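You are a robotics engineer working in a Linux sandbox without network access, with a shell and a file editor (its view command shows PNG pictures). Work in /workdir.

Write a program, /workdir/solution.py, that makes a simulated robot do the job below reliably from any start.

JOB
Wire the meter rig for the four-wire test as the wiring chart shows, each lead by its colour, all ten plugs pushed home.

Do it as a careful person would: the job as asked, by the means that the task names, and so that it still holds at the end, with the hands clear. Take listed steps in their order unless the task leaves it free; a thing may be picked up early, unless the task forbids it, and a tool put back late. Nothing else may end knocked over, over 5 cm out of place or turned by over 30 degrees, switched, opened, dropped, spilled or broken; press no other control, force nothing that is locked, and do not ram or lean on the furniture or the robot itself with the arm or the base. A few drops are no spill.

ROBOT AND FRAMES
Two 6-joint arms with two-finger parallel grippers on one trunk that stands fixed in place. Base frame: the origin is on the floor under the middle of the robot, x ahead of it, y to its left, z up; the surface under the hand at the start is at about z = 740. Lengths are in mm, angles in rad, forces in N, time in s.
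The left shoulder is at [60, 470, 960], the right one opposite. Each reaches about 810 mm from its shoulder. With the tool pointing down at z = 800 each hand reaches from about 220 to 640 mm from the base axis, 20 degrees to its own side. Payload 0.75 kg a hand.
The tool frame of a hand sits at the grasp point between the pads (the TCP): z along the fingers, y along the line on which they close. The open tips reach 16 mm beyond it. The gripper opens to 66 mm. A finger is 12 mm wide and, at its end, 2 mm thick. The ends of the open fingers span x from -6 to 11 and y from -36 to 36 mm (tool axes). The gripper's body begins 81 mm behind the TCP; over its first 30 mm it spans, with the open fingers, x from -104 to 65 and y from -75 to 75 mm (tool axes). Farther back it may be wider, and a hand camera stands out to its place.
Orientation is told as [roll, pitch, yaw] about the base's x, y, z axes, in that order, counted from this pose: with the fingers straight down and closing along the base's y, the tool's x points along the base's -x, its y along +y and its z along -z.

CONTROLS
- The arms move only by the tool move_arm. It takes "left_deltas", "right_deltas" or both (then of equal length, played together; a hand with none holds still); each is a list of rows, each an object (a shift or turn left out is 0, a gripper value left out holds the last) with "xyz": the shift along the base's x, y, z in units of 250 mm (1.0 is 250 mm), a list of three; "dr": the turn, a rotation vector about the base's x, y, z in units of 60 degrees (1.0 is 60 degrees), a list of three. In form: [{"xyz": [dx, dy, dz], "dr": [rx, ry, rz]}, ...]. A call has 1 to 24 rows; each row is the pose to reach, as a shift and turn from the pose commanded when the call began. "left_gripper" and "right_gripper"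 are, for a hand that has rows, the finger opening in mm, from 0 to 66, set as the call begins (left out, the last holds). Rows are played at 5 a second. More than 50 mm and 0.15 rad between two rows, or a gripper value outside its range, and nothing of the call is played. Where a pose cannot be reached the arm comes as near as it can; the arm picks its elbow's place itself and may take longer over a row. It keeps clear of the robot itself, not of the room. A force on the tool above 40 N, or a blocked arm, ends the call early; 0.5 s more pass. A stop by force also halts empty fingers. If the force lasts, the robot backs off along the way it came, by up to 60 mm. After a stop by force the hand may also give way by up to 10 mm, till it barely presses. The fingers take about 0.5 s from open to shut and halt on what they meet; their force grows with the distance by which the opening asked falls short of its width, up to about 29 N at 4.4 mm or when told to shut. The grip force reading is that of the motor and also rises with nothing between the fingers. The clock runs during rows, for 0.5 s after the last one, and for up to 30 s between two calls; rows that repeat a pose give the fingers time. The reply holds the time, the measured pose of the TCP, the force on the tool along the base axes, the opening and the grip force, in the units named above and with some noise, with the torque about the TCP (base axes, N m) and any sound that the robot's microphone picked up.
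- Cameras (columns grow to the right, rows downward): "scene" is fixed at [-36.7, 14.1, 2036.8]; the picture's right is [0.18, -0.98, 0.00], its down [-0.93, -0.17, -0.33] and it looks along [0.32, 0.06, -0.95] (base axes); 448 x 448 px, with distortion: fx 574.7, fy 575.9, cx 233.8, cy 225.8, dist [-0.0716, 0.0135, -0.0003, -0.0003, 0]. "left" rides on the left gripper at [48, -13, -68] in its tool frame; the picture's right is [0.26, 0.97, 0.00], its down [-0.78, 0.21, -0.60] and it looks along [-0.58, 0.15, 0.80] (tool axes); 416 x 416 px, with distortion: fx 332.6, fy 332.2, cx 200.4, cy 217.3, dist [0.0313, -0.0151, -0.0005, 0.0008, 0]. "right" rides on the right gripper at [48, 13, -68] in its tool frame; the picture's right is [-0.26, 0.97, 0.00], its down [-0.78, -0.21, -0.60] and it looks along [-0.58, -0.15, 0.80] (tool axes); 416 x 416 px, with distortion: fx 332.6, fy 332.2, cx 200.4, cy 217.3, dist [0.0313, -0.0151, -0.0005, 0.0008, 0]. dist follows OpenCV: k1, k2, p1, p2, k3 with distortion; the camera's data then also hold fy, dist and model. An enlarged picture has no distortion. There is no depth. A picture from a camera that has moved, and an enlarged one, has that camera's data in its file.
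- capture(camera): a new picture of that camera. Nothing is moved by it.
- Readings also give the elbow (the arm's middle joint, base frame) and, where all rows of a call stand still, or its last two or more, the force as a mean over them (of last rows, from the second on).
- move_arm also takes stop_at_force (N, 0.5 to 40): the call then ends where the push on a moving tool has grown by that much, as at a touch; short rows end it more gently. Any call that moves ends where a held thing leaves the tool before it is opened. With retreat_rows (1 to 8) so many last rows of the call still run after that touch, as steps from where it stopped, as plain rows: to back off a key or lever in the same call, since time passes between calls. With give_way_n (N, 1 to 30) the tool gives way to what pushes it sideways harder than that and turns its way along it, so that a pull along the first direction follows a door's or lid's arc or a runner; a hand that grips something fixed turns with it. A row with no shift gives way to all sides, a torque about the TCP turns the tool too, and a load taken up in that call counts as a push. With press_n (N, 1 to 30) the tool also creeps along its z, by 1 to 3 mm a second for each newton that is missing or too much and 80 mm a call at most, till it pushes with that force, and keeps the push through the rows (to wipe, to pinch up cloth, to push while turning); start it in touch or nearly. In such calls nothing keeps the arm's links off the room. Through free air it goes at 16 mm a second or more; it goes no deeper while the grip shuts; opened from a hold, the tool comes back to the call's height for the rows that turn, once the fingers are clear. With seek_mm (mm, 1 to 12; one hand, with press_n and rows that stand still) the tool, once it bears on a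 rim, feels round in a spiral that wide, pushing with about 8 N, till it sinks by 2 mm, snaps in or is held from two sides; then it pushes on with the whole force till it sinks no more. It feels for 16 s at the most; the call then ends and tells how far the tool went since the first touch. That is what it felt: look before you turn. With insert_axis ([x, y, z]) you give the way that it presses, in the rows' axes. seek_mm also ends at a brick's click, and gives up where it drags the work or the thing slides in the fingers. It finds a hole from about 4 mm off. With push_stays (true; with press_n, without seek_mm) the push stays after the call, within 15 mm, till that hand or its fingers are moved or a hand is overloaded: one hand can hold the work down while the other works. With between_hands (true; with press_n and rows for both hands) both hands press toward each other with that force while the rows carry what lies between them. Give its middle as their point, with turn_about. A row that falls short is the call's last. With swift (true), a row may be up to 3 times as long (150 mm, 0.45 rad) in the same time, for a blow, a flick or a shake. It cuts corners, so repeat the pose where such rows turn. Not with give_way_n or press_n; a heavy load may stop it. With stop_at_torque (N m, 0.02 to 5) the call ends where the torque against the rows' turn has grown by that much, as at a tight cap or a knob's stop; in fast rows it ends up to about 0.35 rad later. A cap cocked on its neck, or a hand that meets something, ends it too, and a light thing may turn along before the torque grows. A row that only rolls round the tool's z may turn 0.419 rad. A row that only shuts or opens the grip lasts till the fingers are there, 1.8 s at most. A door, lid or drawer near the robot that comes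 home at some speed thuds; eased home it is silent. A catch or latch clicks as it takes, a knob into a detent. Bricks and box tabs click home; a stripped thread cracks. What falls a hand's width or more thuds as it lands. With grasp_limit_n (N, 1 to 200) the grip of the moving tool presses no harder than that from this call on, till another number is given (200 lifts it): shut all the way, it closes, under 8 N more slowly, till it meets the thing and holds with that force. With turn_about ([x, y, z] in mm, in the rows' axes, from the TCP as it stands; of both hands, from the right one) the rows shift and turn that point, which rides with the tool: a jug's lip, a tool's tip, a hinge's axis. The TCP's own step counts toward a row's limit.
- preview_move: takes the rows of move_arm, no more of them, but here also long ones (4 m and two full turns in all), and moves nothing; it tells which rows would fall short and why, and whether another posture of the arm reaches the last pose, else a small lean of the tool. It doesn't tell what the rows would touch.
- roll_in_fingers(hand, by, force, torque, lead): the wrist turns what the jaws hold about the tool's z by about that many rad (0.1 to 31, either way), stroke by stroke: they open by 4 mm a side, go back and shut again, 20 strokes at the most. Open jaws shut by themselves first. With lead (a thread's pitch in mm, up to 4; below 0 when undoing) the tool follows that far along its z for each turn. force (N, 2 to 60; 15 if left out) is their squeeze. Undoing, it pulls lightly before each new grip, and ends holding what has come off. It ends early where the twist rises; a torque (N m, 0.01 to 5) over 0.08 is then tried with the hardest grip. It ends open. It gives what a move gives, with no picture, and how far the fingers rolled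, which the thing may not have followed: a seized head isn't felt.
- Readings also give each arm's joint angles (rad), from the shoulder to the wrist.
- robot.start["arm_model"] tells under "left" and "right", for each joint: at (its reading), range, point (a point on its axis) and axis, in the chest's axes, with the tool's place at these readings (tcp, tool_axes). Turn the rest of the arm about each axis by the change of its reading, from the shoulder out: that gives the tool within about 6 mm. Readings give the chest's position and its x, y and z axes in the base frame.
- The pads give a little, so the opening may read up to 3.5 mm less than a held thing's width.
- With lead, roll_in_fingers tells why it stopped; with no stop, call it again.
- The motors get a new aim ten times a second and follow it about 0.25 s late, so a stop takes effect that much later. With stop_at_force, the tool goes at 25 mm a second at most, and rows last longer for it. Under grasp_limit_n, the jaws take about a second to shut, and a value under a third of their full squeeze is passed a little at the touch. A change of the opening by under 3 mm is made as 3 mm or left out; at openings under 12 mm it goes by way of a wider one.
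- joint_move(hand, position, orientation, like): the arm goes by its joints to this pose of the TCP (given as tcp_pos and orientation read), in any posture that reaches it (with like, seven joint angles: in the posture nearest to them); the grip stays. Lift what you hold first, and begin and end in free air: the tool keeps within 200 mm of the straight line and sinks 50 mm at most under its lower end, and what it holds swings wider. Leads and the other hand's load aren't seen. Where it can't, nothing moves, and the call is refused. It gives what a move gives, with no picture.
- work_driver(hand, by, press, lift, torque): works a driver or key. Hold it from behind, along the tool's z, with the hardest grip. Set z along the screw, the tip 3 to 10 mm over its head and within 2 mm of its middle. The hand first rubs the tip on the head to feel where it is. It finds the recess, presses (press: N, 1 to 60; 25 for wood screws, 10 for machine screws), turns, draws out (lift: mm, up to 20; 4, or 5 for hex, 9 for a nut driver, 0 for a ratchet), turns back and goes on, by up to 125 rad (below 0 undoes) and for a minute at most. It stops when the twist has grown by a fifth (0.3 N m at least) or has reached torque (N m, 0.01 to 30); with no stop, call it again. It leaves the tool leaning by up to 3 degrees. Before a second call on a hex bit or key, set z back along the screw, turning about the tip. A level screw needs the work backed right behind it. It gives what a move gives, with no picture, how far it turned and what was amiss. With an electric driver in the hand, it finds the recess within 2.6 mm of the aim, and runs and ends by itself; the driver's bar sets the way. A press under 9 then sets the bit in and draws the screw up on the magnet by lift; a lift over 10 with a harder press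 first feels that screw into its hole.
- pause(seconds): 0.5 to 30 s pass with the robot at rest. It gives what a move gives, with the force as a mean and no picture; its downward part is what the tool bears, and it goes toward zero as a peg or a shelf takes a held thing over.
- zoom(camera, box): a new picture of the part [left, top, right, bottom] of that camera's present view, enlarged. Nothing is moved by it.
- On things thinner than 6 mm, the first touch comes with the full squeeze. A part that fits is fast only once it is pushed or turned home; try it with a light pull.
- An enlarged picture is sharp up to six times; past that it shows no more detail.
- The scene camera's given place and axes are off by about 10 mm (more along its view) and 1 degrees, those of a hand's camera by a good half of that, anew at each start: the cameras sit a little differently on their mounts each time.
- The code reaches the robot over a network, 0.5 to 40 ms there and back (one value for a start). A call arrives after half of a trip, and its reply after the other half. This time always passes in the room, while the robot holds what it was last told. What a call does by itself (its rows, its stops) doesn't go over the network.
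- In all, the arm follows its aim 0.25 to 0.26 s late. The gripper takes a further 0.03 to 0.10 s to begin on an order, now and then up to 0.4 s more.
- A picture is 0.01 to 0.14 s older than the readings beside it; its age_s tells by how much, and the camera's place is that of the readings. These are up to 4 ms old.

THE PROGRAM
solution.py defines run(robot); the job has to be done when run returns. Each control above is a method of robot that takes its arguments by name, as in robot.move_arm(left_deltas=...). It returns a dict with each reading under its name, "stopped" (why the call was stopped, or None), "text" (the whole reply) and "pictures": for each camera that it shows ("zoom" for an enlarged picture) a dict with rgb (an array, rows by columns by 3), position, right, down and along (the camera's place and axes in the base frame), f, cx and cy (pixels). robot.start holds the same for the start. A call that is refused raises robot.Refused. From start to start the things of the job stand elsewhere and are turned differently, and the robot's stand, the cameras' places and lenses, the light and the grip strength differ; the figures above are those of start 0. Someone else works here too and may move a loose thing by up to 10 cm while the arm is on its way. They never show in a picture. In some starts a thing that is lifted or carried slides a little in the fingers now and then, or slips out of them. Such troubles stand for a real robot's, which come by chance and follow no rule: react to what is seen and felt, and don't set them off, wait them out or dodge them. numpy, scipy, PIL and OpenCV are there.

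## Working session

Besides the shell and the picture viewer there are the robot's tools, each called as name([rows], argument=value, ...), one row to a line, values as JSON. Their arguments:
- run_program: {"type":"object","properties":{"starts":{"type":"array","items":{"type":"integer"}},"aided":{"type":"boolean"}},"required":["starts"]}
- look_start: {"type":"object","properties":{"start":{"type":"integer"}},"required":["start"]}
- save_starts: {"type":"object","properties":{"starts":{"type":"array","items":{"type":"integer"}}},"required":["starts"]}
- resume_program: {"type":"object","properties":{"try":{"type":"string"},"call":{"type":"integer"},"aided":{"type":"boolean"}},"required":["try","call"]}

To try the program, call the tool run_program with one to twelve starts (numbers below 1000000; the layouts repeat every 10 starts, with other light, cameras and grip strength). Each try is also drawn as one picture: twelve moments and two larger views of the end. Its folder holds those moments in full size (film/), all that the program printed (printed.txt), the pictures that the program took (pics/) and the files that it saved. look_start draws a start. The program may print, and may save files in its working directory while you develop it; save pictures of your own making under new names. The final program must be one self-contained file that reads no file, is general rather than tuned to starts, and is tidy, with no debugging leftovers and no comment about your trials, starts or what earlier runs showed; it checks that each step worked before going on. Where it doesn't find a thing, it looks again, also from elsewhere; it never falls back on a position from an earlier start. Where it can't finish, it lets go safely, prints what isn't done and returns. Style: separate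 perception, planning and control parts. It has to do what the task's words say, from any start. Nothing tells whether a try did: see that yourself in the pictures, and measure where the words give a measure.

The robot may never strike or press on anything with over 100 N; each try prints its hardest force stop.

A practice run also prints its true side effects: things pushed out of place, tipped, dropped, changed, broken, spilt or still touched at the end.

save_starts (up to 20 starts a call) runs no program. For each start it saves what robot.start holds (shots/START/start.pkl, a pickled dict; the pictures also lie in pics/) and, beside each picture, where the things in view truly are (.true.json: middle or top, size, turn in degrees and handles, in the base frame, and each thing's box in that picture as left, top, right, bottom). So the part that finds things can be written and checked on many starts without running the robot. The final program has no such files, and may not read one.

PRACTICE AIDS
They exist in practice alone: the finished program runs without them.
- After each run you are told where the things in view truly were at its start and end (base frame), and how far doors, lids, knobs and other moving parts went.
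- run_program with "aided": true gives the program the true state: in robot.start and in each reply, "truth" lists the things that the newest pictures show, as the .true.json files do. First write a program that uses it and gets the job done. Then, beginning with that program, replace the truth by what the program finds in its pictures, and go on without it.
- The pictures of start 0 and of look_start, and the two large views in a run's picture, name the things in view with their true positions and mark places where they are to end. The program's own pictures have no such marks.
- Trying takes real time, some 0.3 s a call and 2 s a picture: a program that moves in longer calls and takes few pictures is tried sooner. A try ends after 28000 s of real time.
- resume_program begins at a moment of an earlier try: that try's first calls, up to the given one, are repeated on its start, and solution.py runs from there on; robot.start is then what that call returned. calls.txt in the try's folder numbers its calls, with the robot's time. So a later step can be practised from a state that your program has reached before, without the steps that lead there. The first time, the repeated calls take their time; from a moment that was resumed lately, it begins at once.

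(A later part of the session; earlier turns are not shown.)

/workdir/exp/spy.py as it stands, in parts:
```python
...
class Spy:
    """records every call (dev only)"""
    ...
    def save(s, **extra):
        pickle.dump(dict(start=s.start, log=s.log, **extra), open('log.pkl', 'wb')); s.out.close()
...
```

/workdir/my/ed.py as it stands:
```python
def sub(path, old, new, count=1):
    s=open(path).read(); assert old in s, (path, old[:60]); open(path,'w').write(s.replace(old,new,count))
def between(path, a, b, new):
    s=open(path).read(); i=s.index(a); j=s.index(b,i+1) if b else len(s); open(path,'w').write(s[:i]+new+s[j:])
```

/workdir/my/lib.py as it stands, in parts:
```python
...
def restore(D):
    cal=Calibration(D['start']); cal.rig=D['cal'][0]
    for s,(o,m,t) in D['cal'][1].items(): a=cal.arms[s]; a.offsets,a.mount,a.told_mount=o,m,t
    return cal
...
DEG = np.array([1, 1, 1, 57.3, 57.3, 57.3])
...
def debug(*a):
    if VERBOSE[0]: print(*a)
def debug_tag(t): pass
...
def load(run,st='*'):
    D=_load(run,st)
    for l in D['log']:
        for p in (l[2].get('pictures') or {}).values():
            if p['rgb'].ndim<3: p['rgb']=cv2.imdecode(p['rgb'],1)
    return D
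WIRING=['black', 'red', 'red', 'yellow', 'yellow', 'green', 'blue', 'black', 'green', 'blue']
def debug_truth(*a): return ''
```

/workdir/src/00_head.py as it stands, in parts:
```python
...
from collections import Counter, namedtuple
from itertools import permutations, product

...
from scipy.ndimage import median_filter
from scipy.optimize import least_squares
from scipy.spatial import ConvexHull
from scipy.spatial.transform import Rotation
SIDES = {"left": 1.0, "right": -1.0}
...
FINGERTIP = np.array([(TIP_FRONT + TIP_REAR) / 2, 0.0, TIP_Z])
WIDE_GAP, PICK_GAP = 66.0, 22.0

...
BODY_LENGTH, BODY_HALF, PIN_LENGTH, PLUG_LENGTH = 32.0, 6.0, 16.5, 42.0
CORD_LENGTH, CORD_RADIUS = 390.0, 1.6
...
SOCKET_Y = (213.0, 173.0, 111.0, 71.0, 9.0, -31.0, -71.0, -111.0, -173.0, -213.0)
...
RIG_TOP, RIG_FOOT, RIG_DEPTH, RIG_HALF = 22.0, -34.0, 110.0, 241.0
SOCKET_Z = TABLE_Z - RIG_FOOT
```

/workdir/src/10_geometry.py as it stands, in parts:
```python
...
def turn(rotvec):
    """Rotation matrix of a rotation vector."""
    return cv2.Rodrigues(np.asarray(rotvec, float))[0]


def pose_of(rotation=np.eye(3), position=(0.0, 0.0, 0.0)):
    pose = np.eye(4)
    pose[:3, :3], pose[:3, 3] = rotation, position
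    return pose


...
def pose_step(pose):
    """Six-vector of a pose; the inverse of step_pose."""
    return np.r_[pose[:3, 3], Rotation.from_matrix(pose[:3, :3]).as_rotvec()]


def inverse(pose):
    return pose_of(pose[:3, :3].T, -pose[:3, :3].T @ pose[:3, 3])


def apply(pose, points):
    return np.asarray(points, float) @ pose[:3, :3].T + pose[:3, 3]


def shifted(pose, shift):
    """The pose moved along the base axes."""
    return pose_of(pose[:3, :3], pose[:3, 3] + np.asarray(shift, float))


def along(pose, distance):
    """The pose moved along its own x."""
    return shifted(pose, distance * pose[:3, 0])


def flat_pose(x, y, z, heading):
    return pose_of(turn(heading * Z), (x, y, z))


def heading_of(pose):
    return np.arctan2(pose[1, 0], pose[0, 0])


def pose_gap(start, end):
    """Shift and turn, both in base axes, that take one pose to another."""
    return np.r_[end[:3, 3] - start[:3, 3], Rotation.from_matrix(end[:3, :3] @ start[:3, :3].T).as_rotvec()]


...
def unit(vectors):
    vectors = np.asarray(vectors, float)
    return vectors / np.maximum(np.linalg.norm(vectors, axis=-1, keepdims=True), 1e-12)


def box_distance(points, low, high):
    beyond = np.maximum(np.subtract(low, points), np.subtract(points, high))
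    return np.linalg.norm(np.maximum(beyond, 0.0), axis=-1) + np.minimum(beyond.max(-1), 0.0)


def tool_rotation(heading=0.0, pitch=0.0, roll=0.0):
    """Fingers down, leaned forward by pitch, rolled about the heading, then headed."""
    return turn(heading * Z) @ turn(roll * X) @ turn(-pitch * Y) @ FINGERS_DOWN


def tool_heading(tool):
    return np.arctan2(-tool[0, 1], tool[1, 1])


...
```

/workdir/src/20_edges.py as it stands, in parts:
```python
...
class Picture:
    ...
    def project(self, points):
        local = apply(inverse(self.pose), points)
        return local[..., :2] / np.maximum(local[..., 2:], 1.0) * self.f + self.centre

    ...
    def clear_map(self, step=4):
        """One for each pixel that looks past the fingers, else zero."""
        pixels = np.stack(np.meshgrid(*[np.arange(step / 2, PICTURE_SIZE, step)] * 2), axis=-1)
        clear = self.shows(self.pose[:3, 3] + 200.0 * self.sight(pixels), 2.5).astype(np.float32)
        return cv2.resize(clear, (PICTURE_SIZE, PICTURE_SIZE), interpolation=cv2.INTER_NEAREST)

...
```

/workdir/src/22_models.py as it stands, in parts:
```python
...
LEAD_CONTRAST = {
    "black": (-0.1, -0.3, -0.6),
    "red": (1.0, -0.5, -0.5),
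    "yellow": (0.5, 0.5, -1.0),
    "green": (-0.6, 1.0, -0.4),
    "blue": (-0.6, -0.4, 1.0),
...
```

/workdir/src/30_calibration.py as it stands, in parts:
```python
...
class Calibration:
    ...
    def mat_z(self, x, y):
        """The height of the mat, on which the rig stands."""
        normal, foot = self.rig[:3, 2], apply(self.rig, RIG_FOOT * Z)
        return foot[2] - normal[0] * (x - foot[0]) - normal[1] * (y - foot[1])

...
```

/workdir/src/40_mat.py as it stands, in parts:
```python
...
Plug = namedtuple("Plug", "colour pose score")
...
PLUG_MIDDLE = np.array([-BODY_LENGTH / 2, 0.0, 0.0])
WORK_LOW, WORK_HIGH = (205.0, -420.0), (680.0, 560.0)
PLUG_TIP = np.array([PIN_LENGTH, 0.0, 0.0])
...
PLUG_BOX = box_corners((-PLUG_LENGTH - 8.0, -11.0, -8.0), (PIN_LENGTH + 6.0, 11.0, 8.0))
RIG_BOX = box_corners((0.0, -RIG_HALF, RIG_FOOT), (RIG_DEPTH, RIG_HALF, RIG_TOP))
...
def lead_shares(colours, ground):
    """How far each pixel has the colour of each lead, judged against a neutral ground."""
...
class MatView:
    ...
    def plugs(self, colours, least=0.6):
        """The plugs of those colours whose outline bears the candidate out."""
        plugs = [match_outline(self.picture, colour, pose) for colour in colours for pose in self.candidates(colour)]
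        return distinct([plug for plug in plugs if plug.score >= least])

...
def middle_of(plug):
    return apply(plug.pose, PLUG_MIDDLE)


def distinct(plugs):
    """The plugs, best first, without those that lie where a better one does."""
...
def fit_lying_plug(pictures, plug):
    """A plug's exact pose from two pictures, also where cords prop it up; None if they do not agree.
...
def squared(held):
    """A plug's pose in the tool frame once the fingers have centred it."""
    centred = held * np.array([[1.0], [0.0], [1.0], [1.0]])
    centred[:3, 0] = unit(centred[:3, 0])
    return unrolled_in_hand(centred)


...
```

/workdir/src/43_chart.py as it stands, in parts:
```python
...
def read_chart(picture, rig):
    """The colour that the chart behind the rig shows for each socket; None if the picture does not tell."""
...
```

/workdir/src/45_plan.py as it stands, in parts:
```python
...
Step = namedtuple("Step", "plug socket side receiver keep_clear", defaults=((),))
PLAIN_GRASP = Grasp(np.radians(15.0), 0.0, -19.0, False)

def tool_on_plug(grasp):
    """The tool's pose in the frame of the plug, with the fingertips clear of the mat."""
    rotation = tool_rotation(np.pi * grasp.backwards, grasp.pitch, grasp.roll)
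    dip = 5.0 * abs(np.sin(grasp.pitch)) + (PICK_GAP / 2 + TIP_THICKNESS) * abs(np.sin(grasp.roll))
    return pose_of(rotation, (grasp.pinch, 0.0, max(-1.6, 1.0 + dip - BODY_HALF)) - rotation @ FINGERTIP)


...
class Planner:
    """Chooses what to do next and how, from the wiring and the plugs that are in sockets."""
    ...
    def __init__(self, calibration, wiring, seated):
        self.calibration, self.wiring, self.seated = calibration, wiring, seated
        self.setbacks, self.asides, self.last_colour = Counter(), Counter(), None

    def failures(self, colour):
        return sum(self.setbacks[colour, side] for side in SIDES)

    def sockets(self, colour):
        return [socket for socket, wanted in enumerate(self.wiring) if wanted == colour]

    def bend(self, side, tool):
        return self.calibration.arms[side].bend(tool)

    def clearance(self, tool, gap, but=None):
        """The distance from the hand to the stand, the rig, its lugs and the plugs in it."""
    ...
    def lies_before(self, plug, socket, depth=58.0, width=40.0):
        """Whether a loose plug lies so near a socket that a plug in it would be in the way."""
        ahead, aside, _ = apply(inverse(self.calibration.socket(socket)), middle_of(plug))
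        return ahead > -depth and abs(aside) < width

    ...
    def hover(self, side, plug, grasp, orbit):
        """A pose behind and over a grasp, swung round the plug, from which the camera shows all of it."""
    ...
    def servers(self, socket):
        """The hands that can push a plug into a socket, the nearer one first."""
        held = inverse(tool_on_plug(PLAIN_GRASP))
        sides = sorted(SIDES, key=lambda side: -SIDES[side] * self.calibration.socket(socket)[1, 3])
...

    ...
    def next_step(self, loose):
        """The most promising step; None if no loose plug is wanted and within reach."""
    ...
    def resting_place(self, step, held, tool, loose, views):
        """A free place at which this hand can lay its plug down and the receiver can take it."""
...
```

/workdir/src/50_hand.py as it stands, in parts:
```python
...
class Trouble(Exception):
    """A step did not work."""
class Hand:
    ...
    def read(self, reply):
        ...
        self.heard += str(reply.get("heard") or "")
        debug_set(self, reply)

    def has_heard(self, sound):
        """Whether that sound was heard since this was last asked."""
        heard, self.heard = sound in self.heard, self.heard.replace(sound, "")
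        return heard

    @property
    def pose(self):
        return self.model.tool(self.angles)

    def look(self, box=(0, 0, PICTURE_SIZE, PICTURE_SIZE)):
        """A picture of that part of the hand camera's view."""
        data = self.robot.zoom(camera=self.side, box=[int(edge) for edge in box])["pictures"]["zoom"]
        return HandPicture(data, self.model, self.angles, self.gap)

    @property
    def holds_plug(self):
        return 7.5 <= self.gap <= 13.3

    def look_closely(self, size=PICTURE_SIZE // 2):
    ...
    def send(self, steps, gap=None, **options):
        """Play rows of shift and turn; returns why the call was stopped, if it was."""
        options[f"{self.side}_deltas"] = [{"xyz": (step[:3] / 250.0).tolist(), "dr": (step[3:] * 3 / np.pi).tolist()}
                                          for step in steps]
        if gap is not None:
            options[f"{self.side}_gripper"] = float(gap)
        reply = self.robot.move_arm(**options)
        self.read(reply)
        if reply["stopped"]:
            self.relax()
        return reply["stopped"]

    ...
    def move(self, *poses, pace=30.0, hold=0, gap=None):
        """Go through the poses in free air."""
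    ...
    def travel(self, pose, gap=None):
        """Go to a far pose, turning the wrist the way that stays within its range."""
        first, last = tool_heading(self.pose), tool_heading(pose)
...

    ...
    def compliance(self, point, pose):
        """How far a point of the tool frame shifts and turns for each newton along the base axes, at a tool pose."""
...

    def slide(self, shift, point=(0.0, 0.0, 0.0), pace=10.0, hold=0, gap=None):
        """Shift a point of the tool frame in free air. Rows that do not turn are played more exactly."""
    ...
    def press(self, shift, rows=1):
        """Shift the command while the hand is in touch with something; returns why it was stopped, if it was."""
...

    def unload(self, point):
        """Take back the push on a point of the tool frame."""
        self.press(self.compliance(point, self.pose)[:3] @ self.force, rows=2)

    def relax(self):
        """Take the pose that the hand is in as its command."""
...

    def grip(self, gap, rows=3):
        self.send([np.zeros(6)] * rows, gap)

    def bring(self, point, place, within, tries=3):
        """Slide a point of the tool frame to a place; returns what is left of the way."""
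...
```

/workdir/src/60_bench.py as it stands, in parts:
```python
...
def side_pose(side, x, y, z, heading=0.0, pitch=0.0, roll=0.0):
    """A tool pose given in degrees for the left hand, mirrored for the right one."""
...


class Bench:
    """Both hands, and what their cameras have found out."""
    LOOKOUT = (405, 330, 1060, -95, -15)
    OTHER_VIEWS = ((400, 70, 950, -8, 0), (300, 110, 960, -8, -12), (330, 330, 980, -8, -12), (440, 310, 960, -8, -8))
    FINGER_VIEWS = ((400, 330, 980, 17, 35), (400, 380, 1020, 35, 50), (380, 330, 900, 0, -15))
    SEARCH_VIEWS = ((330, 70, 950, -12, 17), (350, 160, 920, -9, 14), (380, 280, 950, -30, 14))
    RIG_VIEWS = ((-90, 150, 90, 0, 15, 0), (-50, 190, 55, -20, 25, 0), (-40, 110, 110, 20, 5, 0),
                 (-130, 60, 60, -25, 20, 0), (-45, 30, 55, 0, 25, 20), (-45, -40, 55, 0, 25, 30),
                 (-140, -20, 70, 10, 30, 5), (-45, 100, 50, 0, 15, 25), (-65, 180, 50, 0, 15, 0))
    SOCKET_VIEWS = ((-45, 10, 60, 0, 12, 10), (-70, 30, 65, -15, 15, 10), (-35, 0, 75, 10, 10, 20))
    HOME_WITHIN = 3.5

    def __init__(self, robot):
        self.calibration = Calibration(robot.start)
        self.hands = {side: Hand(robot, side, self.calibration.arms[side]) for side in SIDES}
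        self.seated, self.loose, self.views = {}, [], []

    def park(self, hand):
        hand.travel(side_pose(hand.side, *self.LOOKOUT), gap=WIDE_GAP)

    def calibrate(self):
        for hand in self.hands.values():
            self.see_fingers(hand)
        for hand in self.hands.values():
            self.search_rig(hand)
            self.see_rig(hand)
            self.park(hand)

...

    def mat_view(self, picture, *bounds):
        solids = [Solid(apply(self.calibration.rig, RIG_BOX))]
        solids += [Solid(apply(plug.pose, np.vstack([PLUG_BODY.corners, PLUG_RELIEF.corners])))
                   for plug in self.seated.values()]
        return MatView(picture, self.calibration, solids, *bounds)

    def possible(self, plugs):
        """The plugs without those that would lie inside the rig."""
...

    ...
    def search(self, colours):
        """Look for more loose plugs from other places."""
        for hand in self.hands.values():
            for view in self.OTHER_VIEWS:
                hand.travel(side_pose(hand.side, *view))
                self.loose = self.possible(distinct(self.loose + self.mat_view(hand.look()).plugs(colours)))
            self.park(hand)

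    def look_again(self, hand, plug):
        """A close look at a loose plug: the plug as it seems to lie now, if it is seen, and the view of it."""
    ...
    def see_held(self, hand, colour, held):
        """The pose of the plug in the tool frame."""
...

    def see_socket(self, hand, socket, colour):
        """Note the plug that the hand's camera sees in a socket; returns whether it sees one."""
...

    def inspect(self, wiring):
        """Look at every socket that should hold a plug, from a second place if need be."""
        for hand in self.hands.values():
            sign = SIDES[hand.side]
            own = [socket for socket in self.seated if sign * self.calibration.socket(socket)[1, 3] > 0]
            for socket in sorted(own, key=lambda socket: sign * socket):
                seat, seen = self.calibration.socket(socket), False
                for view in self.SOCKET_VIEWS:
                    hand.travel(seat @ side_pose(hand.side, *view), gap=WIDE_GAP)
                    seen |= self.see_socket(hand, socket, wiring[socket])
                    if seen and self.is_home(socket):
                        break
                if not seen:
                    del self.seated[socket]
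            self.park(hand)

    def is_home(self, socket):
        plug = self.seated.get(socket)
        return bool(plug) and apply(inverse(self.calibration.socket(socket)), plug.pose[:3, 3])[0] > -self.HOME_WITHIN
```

```bash
cd /workdir && cat > src/42_cords.py <<'E'
def trace_cords(pictures, calibration):
    """For each colour, the points on the mat over which the pictures agree that its lead runs."""
    x, y, up = np.mgrid[WORK_LOW[0]:WORK_HIGH[0] - 80.0:2.0, WORK_LOW[1]:WORK_HIGH[1]:2.0, CORD_RADIUS:40.0:3.0]
    points = np.stack([x, y, calibration.mat_z(x, y) + up], axis=-1)
    votes, counts = {colour: 0.0 for colour in LEAD_CONTRAST}, 0.0
    for picture in pictures:
        pixels, clear = picture.project(points).astype(np.float32).reshape(len(x), -1, 2), picture.clear_map()
        colours = cv2.GaussianBlur(picture.rgb, (0, 0), 0.8)
        ground = cv2.medianBlur(colours.astype(np.uint8), 31).astype(np.float32)
        counts += cv2.remap(clear, pixels, None, cv2.INTER_NEAREST)
        for colour, share in lead_shares(colours, ground).items():
            widened = cv2.dilate((share * clear).astype(np.float32), np.ones((3, 3)))
            votes[colour] += cv2.remap(widened, pixels, None, cv2.INTER_LINEAR)
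    lowest = points[:, :, 0]
    free = box_distance(apply(inverse(calibration.rig), lowest), RIG_BOX.min(0), RIG_BOX.max(0)) > 8.0
    return {colour: lowest[free & (vote > 0.55 * counts + 0.9).reshape(x.shape).any(-1)] for colour, vote in votes.items()}


def cord_stretches(points):
    """Short and straight stretches of a traced cord, as poses with x along it."""
    stretches = []
    for centre in points[np.unique(np.floor(points[:, :2] / 7.0), axis=0, return_index=True)[1]]:
        near = points[np.linalg.norm(points - centre, axis=1) < 14.0]
        if len(near) >= 12:
            spreads, axes = np.linalg.eigh(np.cov(near[:, :2].T))
            if spreads[0] < 3.0 ** 2 and spreads[1] > 6.0 ** 2:
                stretches.append(flat_pose(*near.mean(0), np.arctan(axes[1, 1] / (axes[0, 1] + 1e-9))))
    return stretches
E
python3 - <<'P'
exec(open('my/ed.py').read())
sub('src/00_head.py','from scipy.optimize import least_squares\n','')
# ---- planner
p='src/45_plan.py'
sub(p,'''PLAIN_GRASP =''','''Tug = namedtuple("Tug", "colour side pinch goal")
PLAIN_GRASP =''')
s=open(p).read()
s+='''
    def pinch(self, side, stretch):
        """The tool pose at which that hand pinches a stretch of cord on the mat; None if it cannot."""
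        for pitch, roll, heading in product((0, 15, 30), (0, -12, 12), (0.0, np.pi)):
            rotation = tool_rotation(heading, *np.radians((pitch, roll)))
            tool = stretch @ pose_of(rotation, -rotation @ FINGERTIP - (CORD_RADIUS - 0.04 * pitch) * Z)
            if self.bend(side, shifted(tool, self.HOVER * Z)) >= self.LEAST_BEND and all(
                    self.clearance(shifted(tool, up * Z), CORD_GAP) > 3.0 for up in (0.0, 15.0, 30.0)):
                return tool
        return None

    def tug(self, colour, loose, traces):
        """Where to take the cord of a plug that cannot be taken itself, and where to draw it; None if nowhere."""
        stuck = [middle_of(plug) for plug in loose if plug.colour == colour][:1]
        homes = [apply(self.calibration.socket(socket), -PLUG_LENGTH * X)
                 for socket in self.sockets(colour) if socket in self.seated]
        others = np.vstack([points for other, points in traces.items() if other != colour])

        def cost(stretch):
            place, beside = stretch[:3, 3], np.abs(apply(inverse(stretch), others)[:, :2])
            way = np.linalg.norm(place - stuck[0]) if stuck else -np.linalg.norm(place - homes[0]) if homes else -place[0]
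            return (way + 4.0 * np.sum(np.all(beside < (9.0, CORD_GAP / 2 + 4.0), axis=1))
                    + 150.0 * sum(np.linalg.norm(place - tried) < 15.0 for tried in self.pinched))

        for stretch in sorted(cord_stretches(traces[colour]), key=cost):
            place = stretch[:3, 3]
            goals = np.array([(x, place[1] + aside, place[2]) for x in (270.0, 300.0, 330.0)
                              for aside in np.arange(-150.0, 151.0, 15.0)])
            gains = np.minimum(np.linalg.norm(goals - (stuck or [place])[0], axis=1), 230.0) - 0.5 * goals[:, 0]
            for home in homes:
                slack = 0.92 * CORD_LENGTH - np.linalg.norm(place - stuck[0]) if stuck else np.linalg.norm(place - home)
                gains -= 3.0 * np.maximum(0.0, np.linalg.norm(goals - home, axis=1) - slack)
            gains -= 0.1 * np.abs(goals[:, 1] - place[1])
            for side in sorted(SIDES, key=lambda side: -SIDES[side] * place[1]):
                tool = self.pinch(side, stretch)
                for goal in goals[np.argsort(-gains)[:20]] if tool is not None else ():
                    end = shifted(tool, goal - place)
                    if self.bend(side, end) >= self.LEAST_BEND and self.clearance(end, CORD_GAP) > 10.0:
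                        self.pinched.append(place)
                        return Tug(colour, side, tool, end)
        return None
'''
open(p,'w').write(s)
sub(p,'''self.setbacks, self.asides, self.last_colour = Counter(), Counter(), None''','''self.setbacks, self.asides, self.pinched, self.last_colour = Counter(), Counter(), [], None''')
sub(p,'''    def sockets(self, colour):''','''    def forgive(self, colour):
        for side in SIDES:
            del self.setbacks[colour, side]

    def sockets(self, colour):''')
sub('src/00_head.py','WIDE_GAP, PICK_GAP = 66.0, 22.0','WIDE_GAP, PICK_GAP, CORD_GAP = 66.0, 22.0, 16.0')
# ---- hand
p='src/50_hand.py'
sub(p,'''        reply = self.robot.move_arm(**options)
''','''        try:
            reply = self.robot.move_arm(**options)
        except self.robot.Refused as refusal:
            raise Trouble(f"a move of the {self.side} arm was refused: {refusal}") from refusal
''')
sub(p,'''    def grip(self, gap, rows=3):
        self.send([np.zeros(6)] * rows, gap)
''','''    def grip(self, gap, rows=3, **options):
        self.send([np.zeros(6)] * rows, gap, **options)
''')
sub(p,'''    def unload(self, point):''','''    @property
    def lead(self):
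        """How far the command lies from where the hand is."""
        return np.linalg.norm(pose_gap(self.pose, self.model.tool(self.aim))[:3])

    def unload(self, point):''')
# ---- bench
p='src/60_bench.py'
sub(p,'''    HOME_WITHIN = 3.5
''','''    CHART_VIEWS = ((380, 100, 1020, -17, 60), (380, 130, 1020, -33, 52), (400, 120, 1030, -20, 42), (380, 60, 1020, -3, 60))
    HOME_WITHIN = 2.3
''')
sub(p,'''    def mat_view(self''','''    def read_wiring(self):
        """The colour of the lead that belongs in each socket."""
        for hand in self.hands.values():
            for view in self.CHART_VIEWS:
                hand.travel(side_pose(hand.side, *view))
                wiring = read_chart(hand.look(), self.calibration.rig)
                if wiring:
                    self.park(hand)
                    return wiring
            self.park(hand)
        raise Trouble("the wiring chart cannot be read")

    def mat_view(self''')
sub(p,'''                self.loose = self.possible(distinct(self.loose + self.mat_view(hand.look()).plugs(colours)))
''','''                self.views.append(self.mat_view(hand.look()))
                self.loose = self.possible(distinct(self.loose + self.views[-1].plugs(colours)))
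''')
between(p,'    def inspect(self, wiring):','    def is_home(','''    def inspect(self, sockets, wiring):
        """See what is in these sockets, from more places where no plug is seen to be home."""
        for hand in self.hands.values():
            sign = SIDES[hand.side]
            own = [socket for socket in sockets if sign * self.calibration.socket(socket)[1, 3] > 0]
            for socket in sorted(own, key=lambda socket: sign * socket):
                seat = self.calibration.socket(socket)
                self.seated.pop(socket, None)
                for view in self.SOCKET_VIEWS:
                    hand.travel(seat @ side_pose(hand.side, *view), gap=WIDE_GAP)
                    if self.see_socket(hand, socket, wiring[socket]) and self.is_home(socket):
                        break
            if own:
                self.park(hand)

''')
P
cat > src/70_work.py <<'E'
# ======================================================================
# Control: pushing a plug into a socket
# ======================================================================


class Insertion:
    """One hand's try at putting the plug that it holds into a socket.

    The arm is soft and gives under the push, and a plug that is askew by two degrees jams.
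    """

    BORE_DEPTH, SAG = 6.5, 0.4
    RIM_PUSH, USUAL_PUSH, HARDEST_PUSH, SWAY = 9.0, 16.0, 22.0, 4.0
    HIGHEST_READING, LONGEST_LEAD, MOST_SINKS = 35.0, 72.0, 12

    def __init__(self, hand, held, seat, axes):
        self.hand, self.held, self.seat, self.axes = hand, held, shifted(seat, -self.SAG * Z), axes
        self.tip, self.pin, self.axis = apply(held, PLUG_TIP), apply(held, 0.5 * PLUG_TIP), axes[:, 0]
        slanted = axes.T @ (self.axis + 0.45 * unit((seat[:3, 3] - hand.model.kinematics.points[0]) * (X + Y)))
        self.slant = slanted[1] / slanted[0]

    def tip_place(self):
        """Where the pin's tip is from the mouth of the socket, along the rig's axes."""
        return self.axes.T @ (apply(self.hand.pose, self.tip) - self.seat[:3, 3])

    def give(self, point):
        return self.axes.T @ self.hand.compliance(point, self.hand.pose)[:3] @ self.axes

    def leaning(self, depth):
        """The tool pose with the pin's tip at that depth, leaned so that the push will set it straight."""
        push = self.USUAL_PUSH * self.axes @ (1.0, self.slant, 0.0)
        twist = self.hand.compliance(self.tip, self.seat @ inverse(self.held))[3:] @ push
        at_tip = pose_of(turn(twist) @ self.seat[:3, :3], self.seat[:3, 3] + depth * self.axis)
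        return along(at_tip, -PIN_LENGTH) @ inverse(self.held)

    def line_up(self):
        self.hand.move(self.leaning(-20.0))
        for out in (13.0, 7.0, 2.0):
            self.hand.slide(-self.axes @ (self.tip_place() + out * X), self.tip)

    def enter(self):
        """Feel the tip into the socket; returns the force reading of free travel, or None if it meets the rim."""
        hand, give, first = self.hand, self.give(self.tip)[:, 0], self.tip_place()[0]
        command, trim, free = np.zeros(3), np.zeros(3), [hand.force]
        for _ in range(20):
            place = self.tip_place()
            force = max(0.0, command[0] - place[0] + first) / give[0]
            debug(f'   enter {place[0] - PIN_LENGTH:.1f} N {force:.1f}', place[1:], hand.force, debug_truth(hand))
            if place[0] > self.BORE_DEPTH:
                return np.mean(free[-3:], axis=0)
            if place[0] < 1.5:
                free.append(hand.force)
            trim[1:] -= 0.6 * place[1:] * (force < 2.0)
            advance = max(2.0, 0.8 * give[0] * (force > 1.0))
            wanted = np.r_[command[0] + advance, give[1:] * (force + 0.5 * advance / give[0])] + trim
            if force > self.RIM_PUSH or hand.press(self.axes @ (wanted - command)):
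                break
            command = wanted
        debug('  rim')
        return None

    def drive(self, free):
        """Push harder and harder, then sway and sink till the plug runs true; returns whether it snapped in."""
        hand, give, level, sinks = self.hand, self.give(self.pin), self.tip_place()[2], 0
        hand.has_heard("snap")
        for _ in range(40):
            force, rise = self.axes.T @ (free - hand.force), self.tip_place()[2] - level
            debug(f'   push {self.tip_place()[0] - PIN_LENGTH:.1f} N {force[0]:.1f}', np.r_[force[1:], rise], hand.force, hand.heard, debug_truth(hand))
            if "snap" in hand.heard or sinks > self.MOST_SINKS or rise < -2.5:
                break
            room = min(self.HARDEST_PUSH - force[0], self.HIGHEST_READING - np.linalg.norm(hand.force),
                       (self.LONGEST_LEAD - hand.lead) / 3.0)
            sinks += bool(sinks or room < 2.0)
            more, aside = min(0.7 * room, 1.5), self.slant * force[0] + self.SWAY * np.sin(sinks) - force[1]
            shift = self.axes @ give @ (more, self.slant * more + np.clip(0.7 * aside, -3.5, 3.5), 0.0)
            if hand.press(shift - (0.8 if sinks else 0.6 * rise) * Z):
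                break
        debug('  pushed', f'N {force[0]:.1f}', hand.force, np.linalg.norm(hand.force).round(1), hand.heard, 'bend', hand.angles[2].round(2), 'sways', sinks, hand.reply['stopped'] and 'STOP')
        hand.unload(self.pin)
        return hand.has_heard("snap")

    def regrip(self):
        """Let the plug right itself in the socket, and take it anew; returns the force reading of free travel."""
        hand, place = self.hand, self.tip_place()
        hand.grip(PICK_GAP)
        hand.relax()
        for back in (5.0, 2.0, 0.0):
            hand.slide(self.axes @ (place - back * X - self.tip_place()), self.tip)
        free = hand.force
        hand.grip(0.0, rows=4)
        return free

    def push_home(self, free=None):
        """Push the plug on from part way in; returns whether it snapped in."""
        for _ in range(3):
            free = self.regrip() if free is None else free
            if self.hand.holds_plug and self.drive(free):
                return True
            free = None
        return False

    def pull_out(self):
        """Draw the plug straight back, clear of the socket; returns whether it came."""
        hand = self.hand
        hand.unload(self.tip)
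        while self.tip_place()[0] > 4.0:
            if (np.linalg.norm(hand.force) > self.HIGHEST_READING - 6.0 or hand.lead > self.LONGEST_LEAD - 10.0
                    or hand.press(self.axes @ (self.give(self.tip) @ (-1.5, -1.5 * self.slant, 0.0) - X))):
                hand.unload(self.tip)
                return False
        hand.relax()
        hand.slide(-self.axes @ (self.tip_place() + 28.0 * X), self.tip, pace=6.0)
        return True


# ======================================================================
# Control: the job
# ======================================================================


class Wirer:
    """Takes the plugs to their sockets, one checked step at a time."""

    LIFT, LANE = 58.0, 85.0
    ORBITS = (0.5, 0.0, -0.45, 0.15)
    AIMS = ((0.0, 0.0), (0.0, -0.6), (1.5, 0.0), (-1.5, 0.0), (0.0, 1.4), (0.0, -1.8))
    CORD_GRIP, FULL_GRIP = 8.0, 200.0
    MOST_STEPS, MOST_TUGS = 70, 10

    def __init__(self, bench, wiring):
        self.bench, self.wiring, self.calibration = bench, wiring, bench.calibration
        self.planner = Planner(bench.calibration, wiring, bench.seated)

    def grasp(self, hand, plug, view=None):
        found = self.planner.grasp(hand.side, plug, view)
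        if not found:
            raise Trouble(f"the {hand.side} hand cannot take the {plug.colour} plug")
        return found[0]

    def approach(self, hand, plug):
        """Hover over a loose plug until two pictures agree on how it lies; returns it and the grasp."""
        pictures, grasp = [], self.grasp(hand, plug)
        for orbit in self.ORBITS:
            hand.travel(self.planner.hover(hand.side, plug, grasp, orbit), gap=WIDE_GAP)
            seen, view = self.bench.look_again(hand, plug)
            if not seen:
                continue
            pictures.append(view.picture)
            exact = fit_lying_plug(pictures[-2:], seen) if len(pictures) > 1 else None
            if exact:
                return exact, self.grasp(hand, exact, view)
            found = self.planner.grasp(hand.side, seen)
            plug, grasp = (seen, found[0]) if found else (plug, grasp)
        raise Trouble(f"the pictures do not agree on how the {plug.colour} plug lies")

    def lower(self, hand, tool, gap):
        """Lower the open fingers to a tool pose."""
        place = apply(tool, FINGERTIP)
        hand.move(shifted(tool, 60.0 * Z), shifted(tool, 40.0 * Z), gap=gap, hold=1)
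        hand.move(shifted(tool, 22.0 * Z))
        for up in (12.0, 4.0, 0.0):
            hand.slide(place + up * Z - apply(hand.pose, FINGERTIP), FINGERTIP)
        way = hand.bring(FINGERTIP, place, 1.3, tries=2)
        debug('  down', way, hand.force)
        if np.linalg.norm(way) > 3.5:
            raise Trouble(f"the {hand.side} hand's fingers do not get down")

    def close_on(self, hand, plug, tool):
        """Take hold of a plug; returns its pose in the tool frame."""
        self.lower(hand, tool, PICK_GAP)
        hand.grip(0.0, rows=4, grasp_limit_n=self.FULL_GRIP)
        debug('  gap', hand.gap)
        if not hand.holds_plug:
            raise Trouble(f"the fingers shut to {hand.gap:.1f} mm instead of on the {plug.colour} plug")
        return squared(inverse(hand.pose) @ plug.pose)

    def lift(self, hand, plug):
        """Raise a plug that has just been gripped, first drawing it from under any that are home."""
        under = max(apply(inverse(self.calibration.rig) @ plug.pose, PLUG_BOX)[:, 0]) + PLUG_LENGTH
        if under > 0 and any(self.planner.lies_before(plug, socket, 85.0, 35.0) for socket in self.bench.seated):
            hand.slide(7.0 * Z)
            hand.slide(-under * self.calibration.rig[:3, 0])
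            hand.slide((self.LIFT - 7.0) * Z, hold=1)
        else:
            hand.slide(self.LIFT * Z, hold=1)

    def carry(self, hand, held, goal):
        """Take the plug to a pose by way of the lane before the rig, high enough to clear all plugs."""
        rig, route = self.calibration.rig, []
        for pose in (hand.pose @ held, goal):
            ahead, _, up = apply(inverse(rig), pose[:3, 3])
            way = min(0.0, -self.LANE - ahead), 0.0, RIG_FOOT + BODY_HALF + self.LIFT - up
            route.append(shifted(pose, rig[:3, :3] @ way))
        above = shifted(goal, (route[1][2, 3] - goal[2, 3]) * Z)
        hand.move(*(pose @ inverse(held) for pose in (*route, above, goal)), pace=22.0, hold=1)

    def withdraw(self, hand, distance=55.0):
        """Open the fingers a little and draw them back along themselves."""
        hand.grip(PICK_GAP)
        hand.relax()
        hand.slide(-15.0 * hand.pose[:3, 2], pace=8.0)
        hand.move(shifted(hand.pose, (distance - 15.0) * Z), hold=1)

    def lay_down(self, hand, held, place):
        self.carry(hand, held, shifted(place, 22.0 * Z))
        middle = apply(held, PLUG_MIDDLE)
        for up in (10.0, 2.0):
            hand.slide(apply(place, PLUG_MIDDLE) + up * Z - apply(hand.pose, middle), middle)
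        self.withdraw(hand, Planner.HOVER)

    def leave_in(self, hand, socket, snapped):
        """Let go of a plug in a socket, and see how it sits."""
        colour = self.wiring[socket]
        if snapped:
            self.bench.seated[socket] = Plug(colour, self.calibration.socket(socket), 0.0)
            self.planner.forgive(colour)
        self.withdraw(hand)
        self.bench.see_socket(hand, socket, colour)

    def finish(self, insertion, socket, free=None):
        """Push home a plug that is part way in, or else draw it out; returns whether the hand has left it in."""
        snapped = insertion.push_home(free)
        if not snapped and insertion.hand.holds_plug and insertion.pull_out():
            return False
        self.leave_in(insertion.hand, socket, snapped)
        return True

    def plug_in(self, hand, socket, held):
        """Carry the held plug to its socket and push it home; returns None then, else how it is held."""
        axes = self.calibration.rig[:3, :3]
        for aim in (None, *self.AIMS):
            seen = self.bench.see_held(hand, self.wiring[socket], held)
            seat = None if seen is None else self.planner.seat(hand.side, socket, seen)
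            held = held if seen is None else seen
            if seat is None:
                break
            if aim is None:
                self.carry(hand, held, along(seat, -46.0))
                continue
            insertion = Insertion(hand, held, shifted(seat, axes[:, 1:] @ aim), axes)
            insertion.line_up()
            free = insertion.enter()
            if free is None:
                insertion.pull_out()
            elif self.finish(insertion, socket, free):
                return None
        return held

    def take_step(self, hand, step):
        """Pick a loose plug up, and plug it in or lay it down elsewhere."""
        colour = step.plug.colour
        plug, grasp = self.approach(hand, step.plug)
        debug('  grasp', np.degrees(grasp[:2]), float(grasp[2]), grasp[3], pose_step(plug.pose) * DEG)
        held = self.close_on(hand, plug, plug.pose @ tool_on_plug(grasp))
        self.lift(hand, plug)
        if step.socket is None:
            seen = self.bench.see_held(hand, colour, held)
            held = held if seen is None else seen
        else:
            held = self.plug_in(hand, step.socket, held)
            if held is None:
                return
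        place = self.planner.resting_place(step, held, hand.pose, self.bench.loose, self.bench.views)
        if place is None:
            raise Trouble(f"there is no place to lay the {colour} plug down")
        debug('  lay', pose_step(place) * DEG)
        self.lay_down(hand, held, place)
        if step.socket is not None:
            raise Trouble(f"the {colour} plug did not go into its socket")

    def push_again(self, hand, step):
        """Take hold of a plug that stands out of its socket and push it home, or else put it in anew."""
        socket = self.calibration.socket(step.socket)
        del self.bench.seated[step.socket]
        out = apply(inverse(socket), step.plug.pose[:3, 3])[0]
        plug = step.plug._replace(pose=along(socket, out))
        held = inverse(tool_on_plug(self.grasp(hand, plug)))
        insertion = Insertion(hand, held, socket, socket[:3, :3])
        tool = insertion.leaning(PIN_LENGTH + out)
        hand.travel(shifted(tool, Planner.HOVER * Z))
        self.close_on(hand, plug, tool)
        if not self.finish(insertion, step.socket) and self.plug_in(hand, step.socket, held) is not None:
            raise Trouble(f"the {plug.colour} plug did not go home")

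    def tug(self, hand, tug):
        """Draw a plug into the open by its cord, held so lightly that it slips if it is caught."""
        self.planner.forgive(tug.colour)
        hand.travel(shifted(tug.pinch, Planner.HOVER * Z))
        self.lower(hand, tug.pinch, CORD_GAP)
        hand.grip(0.0, rows=8, grasp_limit_n=self.CORD_GRIP)
        debug('  gap', hand.gap)
        hand.slide(Planner.HOVER * Z)
        hand.move(shifted(tug.goal, Planner.HOVER * Z), shifted(tug.goal, 15.0 * Z), pace=15.0)
        debug('  gap', hand.gap)
        self.withdraw(hand, Planner.HOVER)

    def let_go(self, hand):
        """Leave in its socket or put down on the mat whatever is still held, and raise the hand."""
        hand.relax()
        ahead, aside, up = apply(inverse(self.calibration.rig) @ hand.pose, FINGERTIP)
        if hand.holds_plug:
            socket = np.argmin(np.abs(np.subtract(SOCKET_Y, aside)))
            if ahead > -BODY_LENGTH and np.hypot(aside - SOCKET_Y[socket], up) < BODY_HALF:
                return self.leave_in(hand, socket, snapped=False)
            if up > RIG_FOOT + 14.0:
                with suppress(Trouble):
                    hand.slide(min(0.0, -self.LANE - ahead) * self.calibration.rig[:3, 0])
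                    hand.slide((RIG_FOOT + 10.0 - up) * Z)
        self.withdraw(hand, Planner.HOVER)

    def open_sockets(self):
        return [socket for socket in range(len(self.wiring)) if not self.bench.is_home(socket)]

    def choose(self):
        """The method to go on with, the lead it deals with and its plan; None if there is none."""
        bench, planner = self.bench, self.planner
        for socket in self.open_sockets():
            if socket in bench.seated:
                side = planner.servers(socket)[0]
                return self.push_again, self.wiring[socket], Step(bench.seated[socket], socket, side, side)
        colours = {self.wiring[socket] for socket in self.open_sockets()}
        for look in (bench.survey, bench.search):
            debug_tag(look.__name__)
            look(colours)
            debug('loose', *(f'{p.colour[:3]}({middle_of(p)[0]:.0f},{middle_of(p)[1]:.0f},{np.degrees(heading_of(p.pose)):.0f};{p.score:.2f})' for p in bench.loose))
            step = planner.next_step(bench.loose)
            if step and planner.failures(step.plug.colour) < 4:
                return self.take_step, step.plug.colour, step
        unseen = self.open_sockets()
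        bench.inspect(unseen, self.wiring)
        if any(socket in bench.seated for socket in unseen):
            return self.open_sockets() and self.choose()
        traces = trace_cords([view.picture for view in bench.views], self.calibration)
        for colour in sorted(colours, key=lambda colour: -planner.failures(colour)):
            tug = len(planner.pinched) < self.MOST_TUGS and planner.tug(colour, bench.loose, traces)
            if tug:
                return self.tug, colour, tug
        return step and (self.take_step, step.plug.colour, step)

    def go_on(self):
        """Take the next step; returns whether there was one."""
        if any([hand.has_heard("pop") for hand in self.bench.hands.values()]) or not self.open_sockets():
            debug_tag('inspect')
            self.bench.inspect(list(self.bench.seated), self.wiring)
        choice = self.open_sockets() and self.choose()
        if not choice:
            return False
        method, colour, plan = choice
        debug('STEP', method.__name__, colour, *((middle_of(plan.plug)[:2].round(), plan[1:]) if isinstance(plan, Step) else (plan.side, pose_step(plan.pinch)[:2].round(), pose_step(plan.goal)[:2].round())))
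        debug_tag('step')
        hand = self.bench.hands[plan.side]
        try:
            method(hand, plan)
        except Trouble as trouble:
            debug('TROUBLE', trouble)
            self.planner.setbacks[colour, plan.side] += 1
            self.let_go(hand)
        self.bench.park(hand)
        return True

    def wire(self):
        for _ in range(self.MOST_STEPS):
            try:
                if not self.go_on():
                    return
            except Trouble as trouble:
                debug('TROUBLE2', trouble)
                self.bench.clear_hands()
E
python3 - <<'P'
exec(open('my/ed.py').read())
sub('src/00_head.py','from itertools','from contextlib import suppress\nfrom itertools')
sub('src/60_bench.py','''    def calibrate(self):''','''    def clear_hands(self):
        """Open the fingers and take both hands up and away, as far as they will go."""
        for hand, _ in product(self.hands.values(), range(3)):
            with suppress(Trouble):
                hand.relax()
                if hand.pose[2, 3] < SOCKET_Z + 100.0:
                    hand.grip(max(hand.gap, PICK_GAP))
                    hand.slide(-60.0 * hand.pose[:3, 2])
                self.park(hand)

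    def calibrate(self):''')
P
cat > exp/e12.py <<'E'
def run(robot):
    robot = Spy(robot); b = Bench(robot); cal = b.calibration
    try:
        b.calibrate(); debug_tag('chart')
        w = Wirer(b, b.read_wiring()); w.wire()
        print('open', w.open_sockets(), 'setbacks', dict(w.planner.setbacks), 'cpu', round(time.process_time()))
    finally:
        robot.save(cal=(cal.rig, {s: (a.offsets, a.mount, a.told_mount) for s, a in cal.arms.items()}))
E
cat > exp/res.py <<'E'
def run(robot):
    """resume: RUN names the earlier try, HOME the sockets that are home"""
    D = pickle.load(open(f'/workdir/runs/{RUN}/log.pkl', 'rb')); now = robot.start
    robot = Spy(robot); robot.start = D['start']; b = Bench(robot); cal = b.calibration
    cal.rig = D['cal'][0]
    for s, (o, m, t) in D['cal'][1].items(): a = cal.arms[s]; a.offsets, a.mount, a.told_mount = o, m, t
    wiring = ['black', 'red', 'red', 'yellow', 'yellow', 'green', 'blue', 'black', 'green', 'blue']
    for h in b.hands.values(): h.read(now); h.relax()
    for k in HOME: b.seated[k] = Plug(wiring[k], cal.socket(k), 0.0)
    try:
        w = Wirer(b, wiring); w.wire()
        print('open', w.open_sockets(), 'setbacks', dict(w.planner.setbacks), 'cpu', round(time.process_time()))
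    finally:
        robot.save(cal=(cal.rig, {s: (a.offsets, a.mount, a.told_mount) for s, a in cal.arms.items()}))
E
cat > my/t_tug.py <<'P'
exec(open('my/lib.py').read())
for run,st in ((18,2),(18,6)):
    D=load(run,st); cal=restore(D); A=list(pictures(D,cal)); P=[x for x in A if x[1]=='search'][-8:]; S=[x for x in A if x[1]=='survey' and x[0]<P[0][0]][-8:]
    tr=trace_cords([x[4] for x in P+S],cal); seated={k:1 for k in range(10) if k!=7}
    T=[t for t in P[1][5] if t['name']=='black plug' and t['centre'][2]<760][0]
    for loose in ([Plug('black',flat_pose(*T['centre'],0)@pose_of(position=-PLUG_MIDDLE),1)],[]):
        pl=Planner(cal,WIRING,seated)
        for k in range(2):
            t=time.time(); g=pl.tug('black',loose,tr); print(st,len(loose),g.side,apply(g.pinch,FINGERTIP).round(1),np.degrees(tool_heading(g.pinch)).round(),g.pinch[:3,2].round(2),apply(g.goal,FINGERTIP).round(),round(time.time()-t,1))
P
python3 my/t_tug.py; tail -2 runs/018_start6/calls.txt | cut -c1-100; tail -1 runs/018_start2/calls.txt | cut -c1-100; echo "RUN, HOME = '018_start6', [0,1,2,3,4,5,6,8,9]" > exp/par.py; ./build.sh exp/spy.py exp/par.py exp/res.py
```

```text
2 1 left [410.3   0.3 740.6] -14.0 [-0.05 -0.2  -0.98] [300. 120. 741.] 0.3
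2 1 left [376.2  28.6 740.5] -66.0 [ 0.  0. -1.] [300. 134. 740.] 0.3
2 0 left [410.3   0.3 740.6] -14.0 [-0.05 -0.2  -0.98] [300. 150. 741.] 0.0
2 0 left [376.2  28.6 740.5] -66.0 [ 0.  0. -1.] [300. 179. 740.] 0.0
6 1 left [387.6 148.2 741.3] 79.0 [ 0.  0. -1.] [300.  -2. 741.] 0.3
6 1 left [392.3 176.8 741.3] 80.0 [ 0.  0. -1.] [300. 327. 741.] 0.3
6 0 left [380.2  37.5 741.2] -12.0 [ 0.  0. -1.] [300. 188. 741.] 0.0
6 0 left [410.7  44.  741.8] 35.0 [ 0.33 -0.01 -0.94] [330. 194. 742.] 0.6
930 812.8 s zoom
931 816.9 s move_arm
1033 937.5 s move_arm
2062 solution.py
```

```bash
cd /workdir && ls && wc -l src/* && cat build.sh && cat exp/par.py exp/res.py exp/e12.py
```

```text
build.sh
exp
my
pics
runs
shots
solution.py
src
start0
   40 src/00_head.py
  131 src/10_geometry.py
  165 src/20_edges.py
  146 src/22_models.py
   93 src/24_rig.py
  141 src/30_calibration.py
  229 src/40_mat.py
   28 src/42_cords.py
   38 src/43_chart.py
  263 src/45_plan.py
  174 src/50_hand.py
  171 src/60_bench.py
  368 src/70_work.py
 1987 total
#!/bin/bash
# usage: build.sh [extra files appended after src]
cd /workdir
python3 - "$@" <<'P'
import glob,sys
parts=[open(f).read().strip('\n') for f in sorted(glob.glob('src/*.py'))+sys.argv[1:]]
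open('solution.py','w').write('\n\n\n'.join(parts)+'\n')
P
python3 -c "import ast;ast.parse(open('/workdir/solution.py').read())" && wc -l solution.py
RUN, HOME = '018_start6', [0,1,2,3,4,5,6,8,9]
def run(robot):
    """resume: RUN names the earlier try, HOME the sockets that are home"""
    D = pickle.load(open(f'/workdir/runs/{RUN}/log.pkl', 'rb')); now = robot.start
    robot = Spy(robot); robot.start = D['start']; b = Bench(robot); cal = b.calibration
    cal.rig = D['cal'][0]
    for s, (o, m, t) in D['cal'][1].items(): a = cal.arms[s]; a.offsets, a.mount, a.told_mount = o, m, t
    wiring = ['black', 'red', 'red', 'yellow', 'yellow', 'green', 'blue', 'black', 'green', 'blue']
    for h in b.hands.values(): h.read(now); h.relax()
    for k in HOME: b.seated[k] = Plug(wiring[k], cal.socket(k), 0.0)
    try:
        w = Wirer(b, wiring); w.wire()
        print('open', w.open_sockets(), 'setbacks', dict(w.planner.setbacks), 'cpu', round(time.process_time()))
    finally:
        robot.save(cal=(cal.rig, {s: (a.offsets, a.mount, a.told_mount) for s, a in cal.arms.items()}))
def run(robot):
    robot = Spy(robot); b = Bench(robot); cal = b.calibration
    try:
        b.calibrate(); debug_tag('chart')
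        w = Wirer(b, b.read_wiring()); w.wire()
        print('open', w.open_sockets(), 'setbacks', dict(w.planner.setbacks), 'cpu', round(time.process_time()))
    finally:
        robot.save(cal=(cal.rig, {s: (a.offsets, a.mount, a.told_mount) for s, a in cal.arms.items()}))
```

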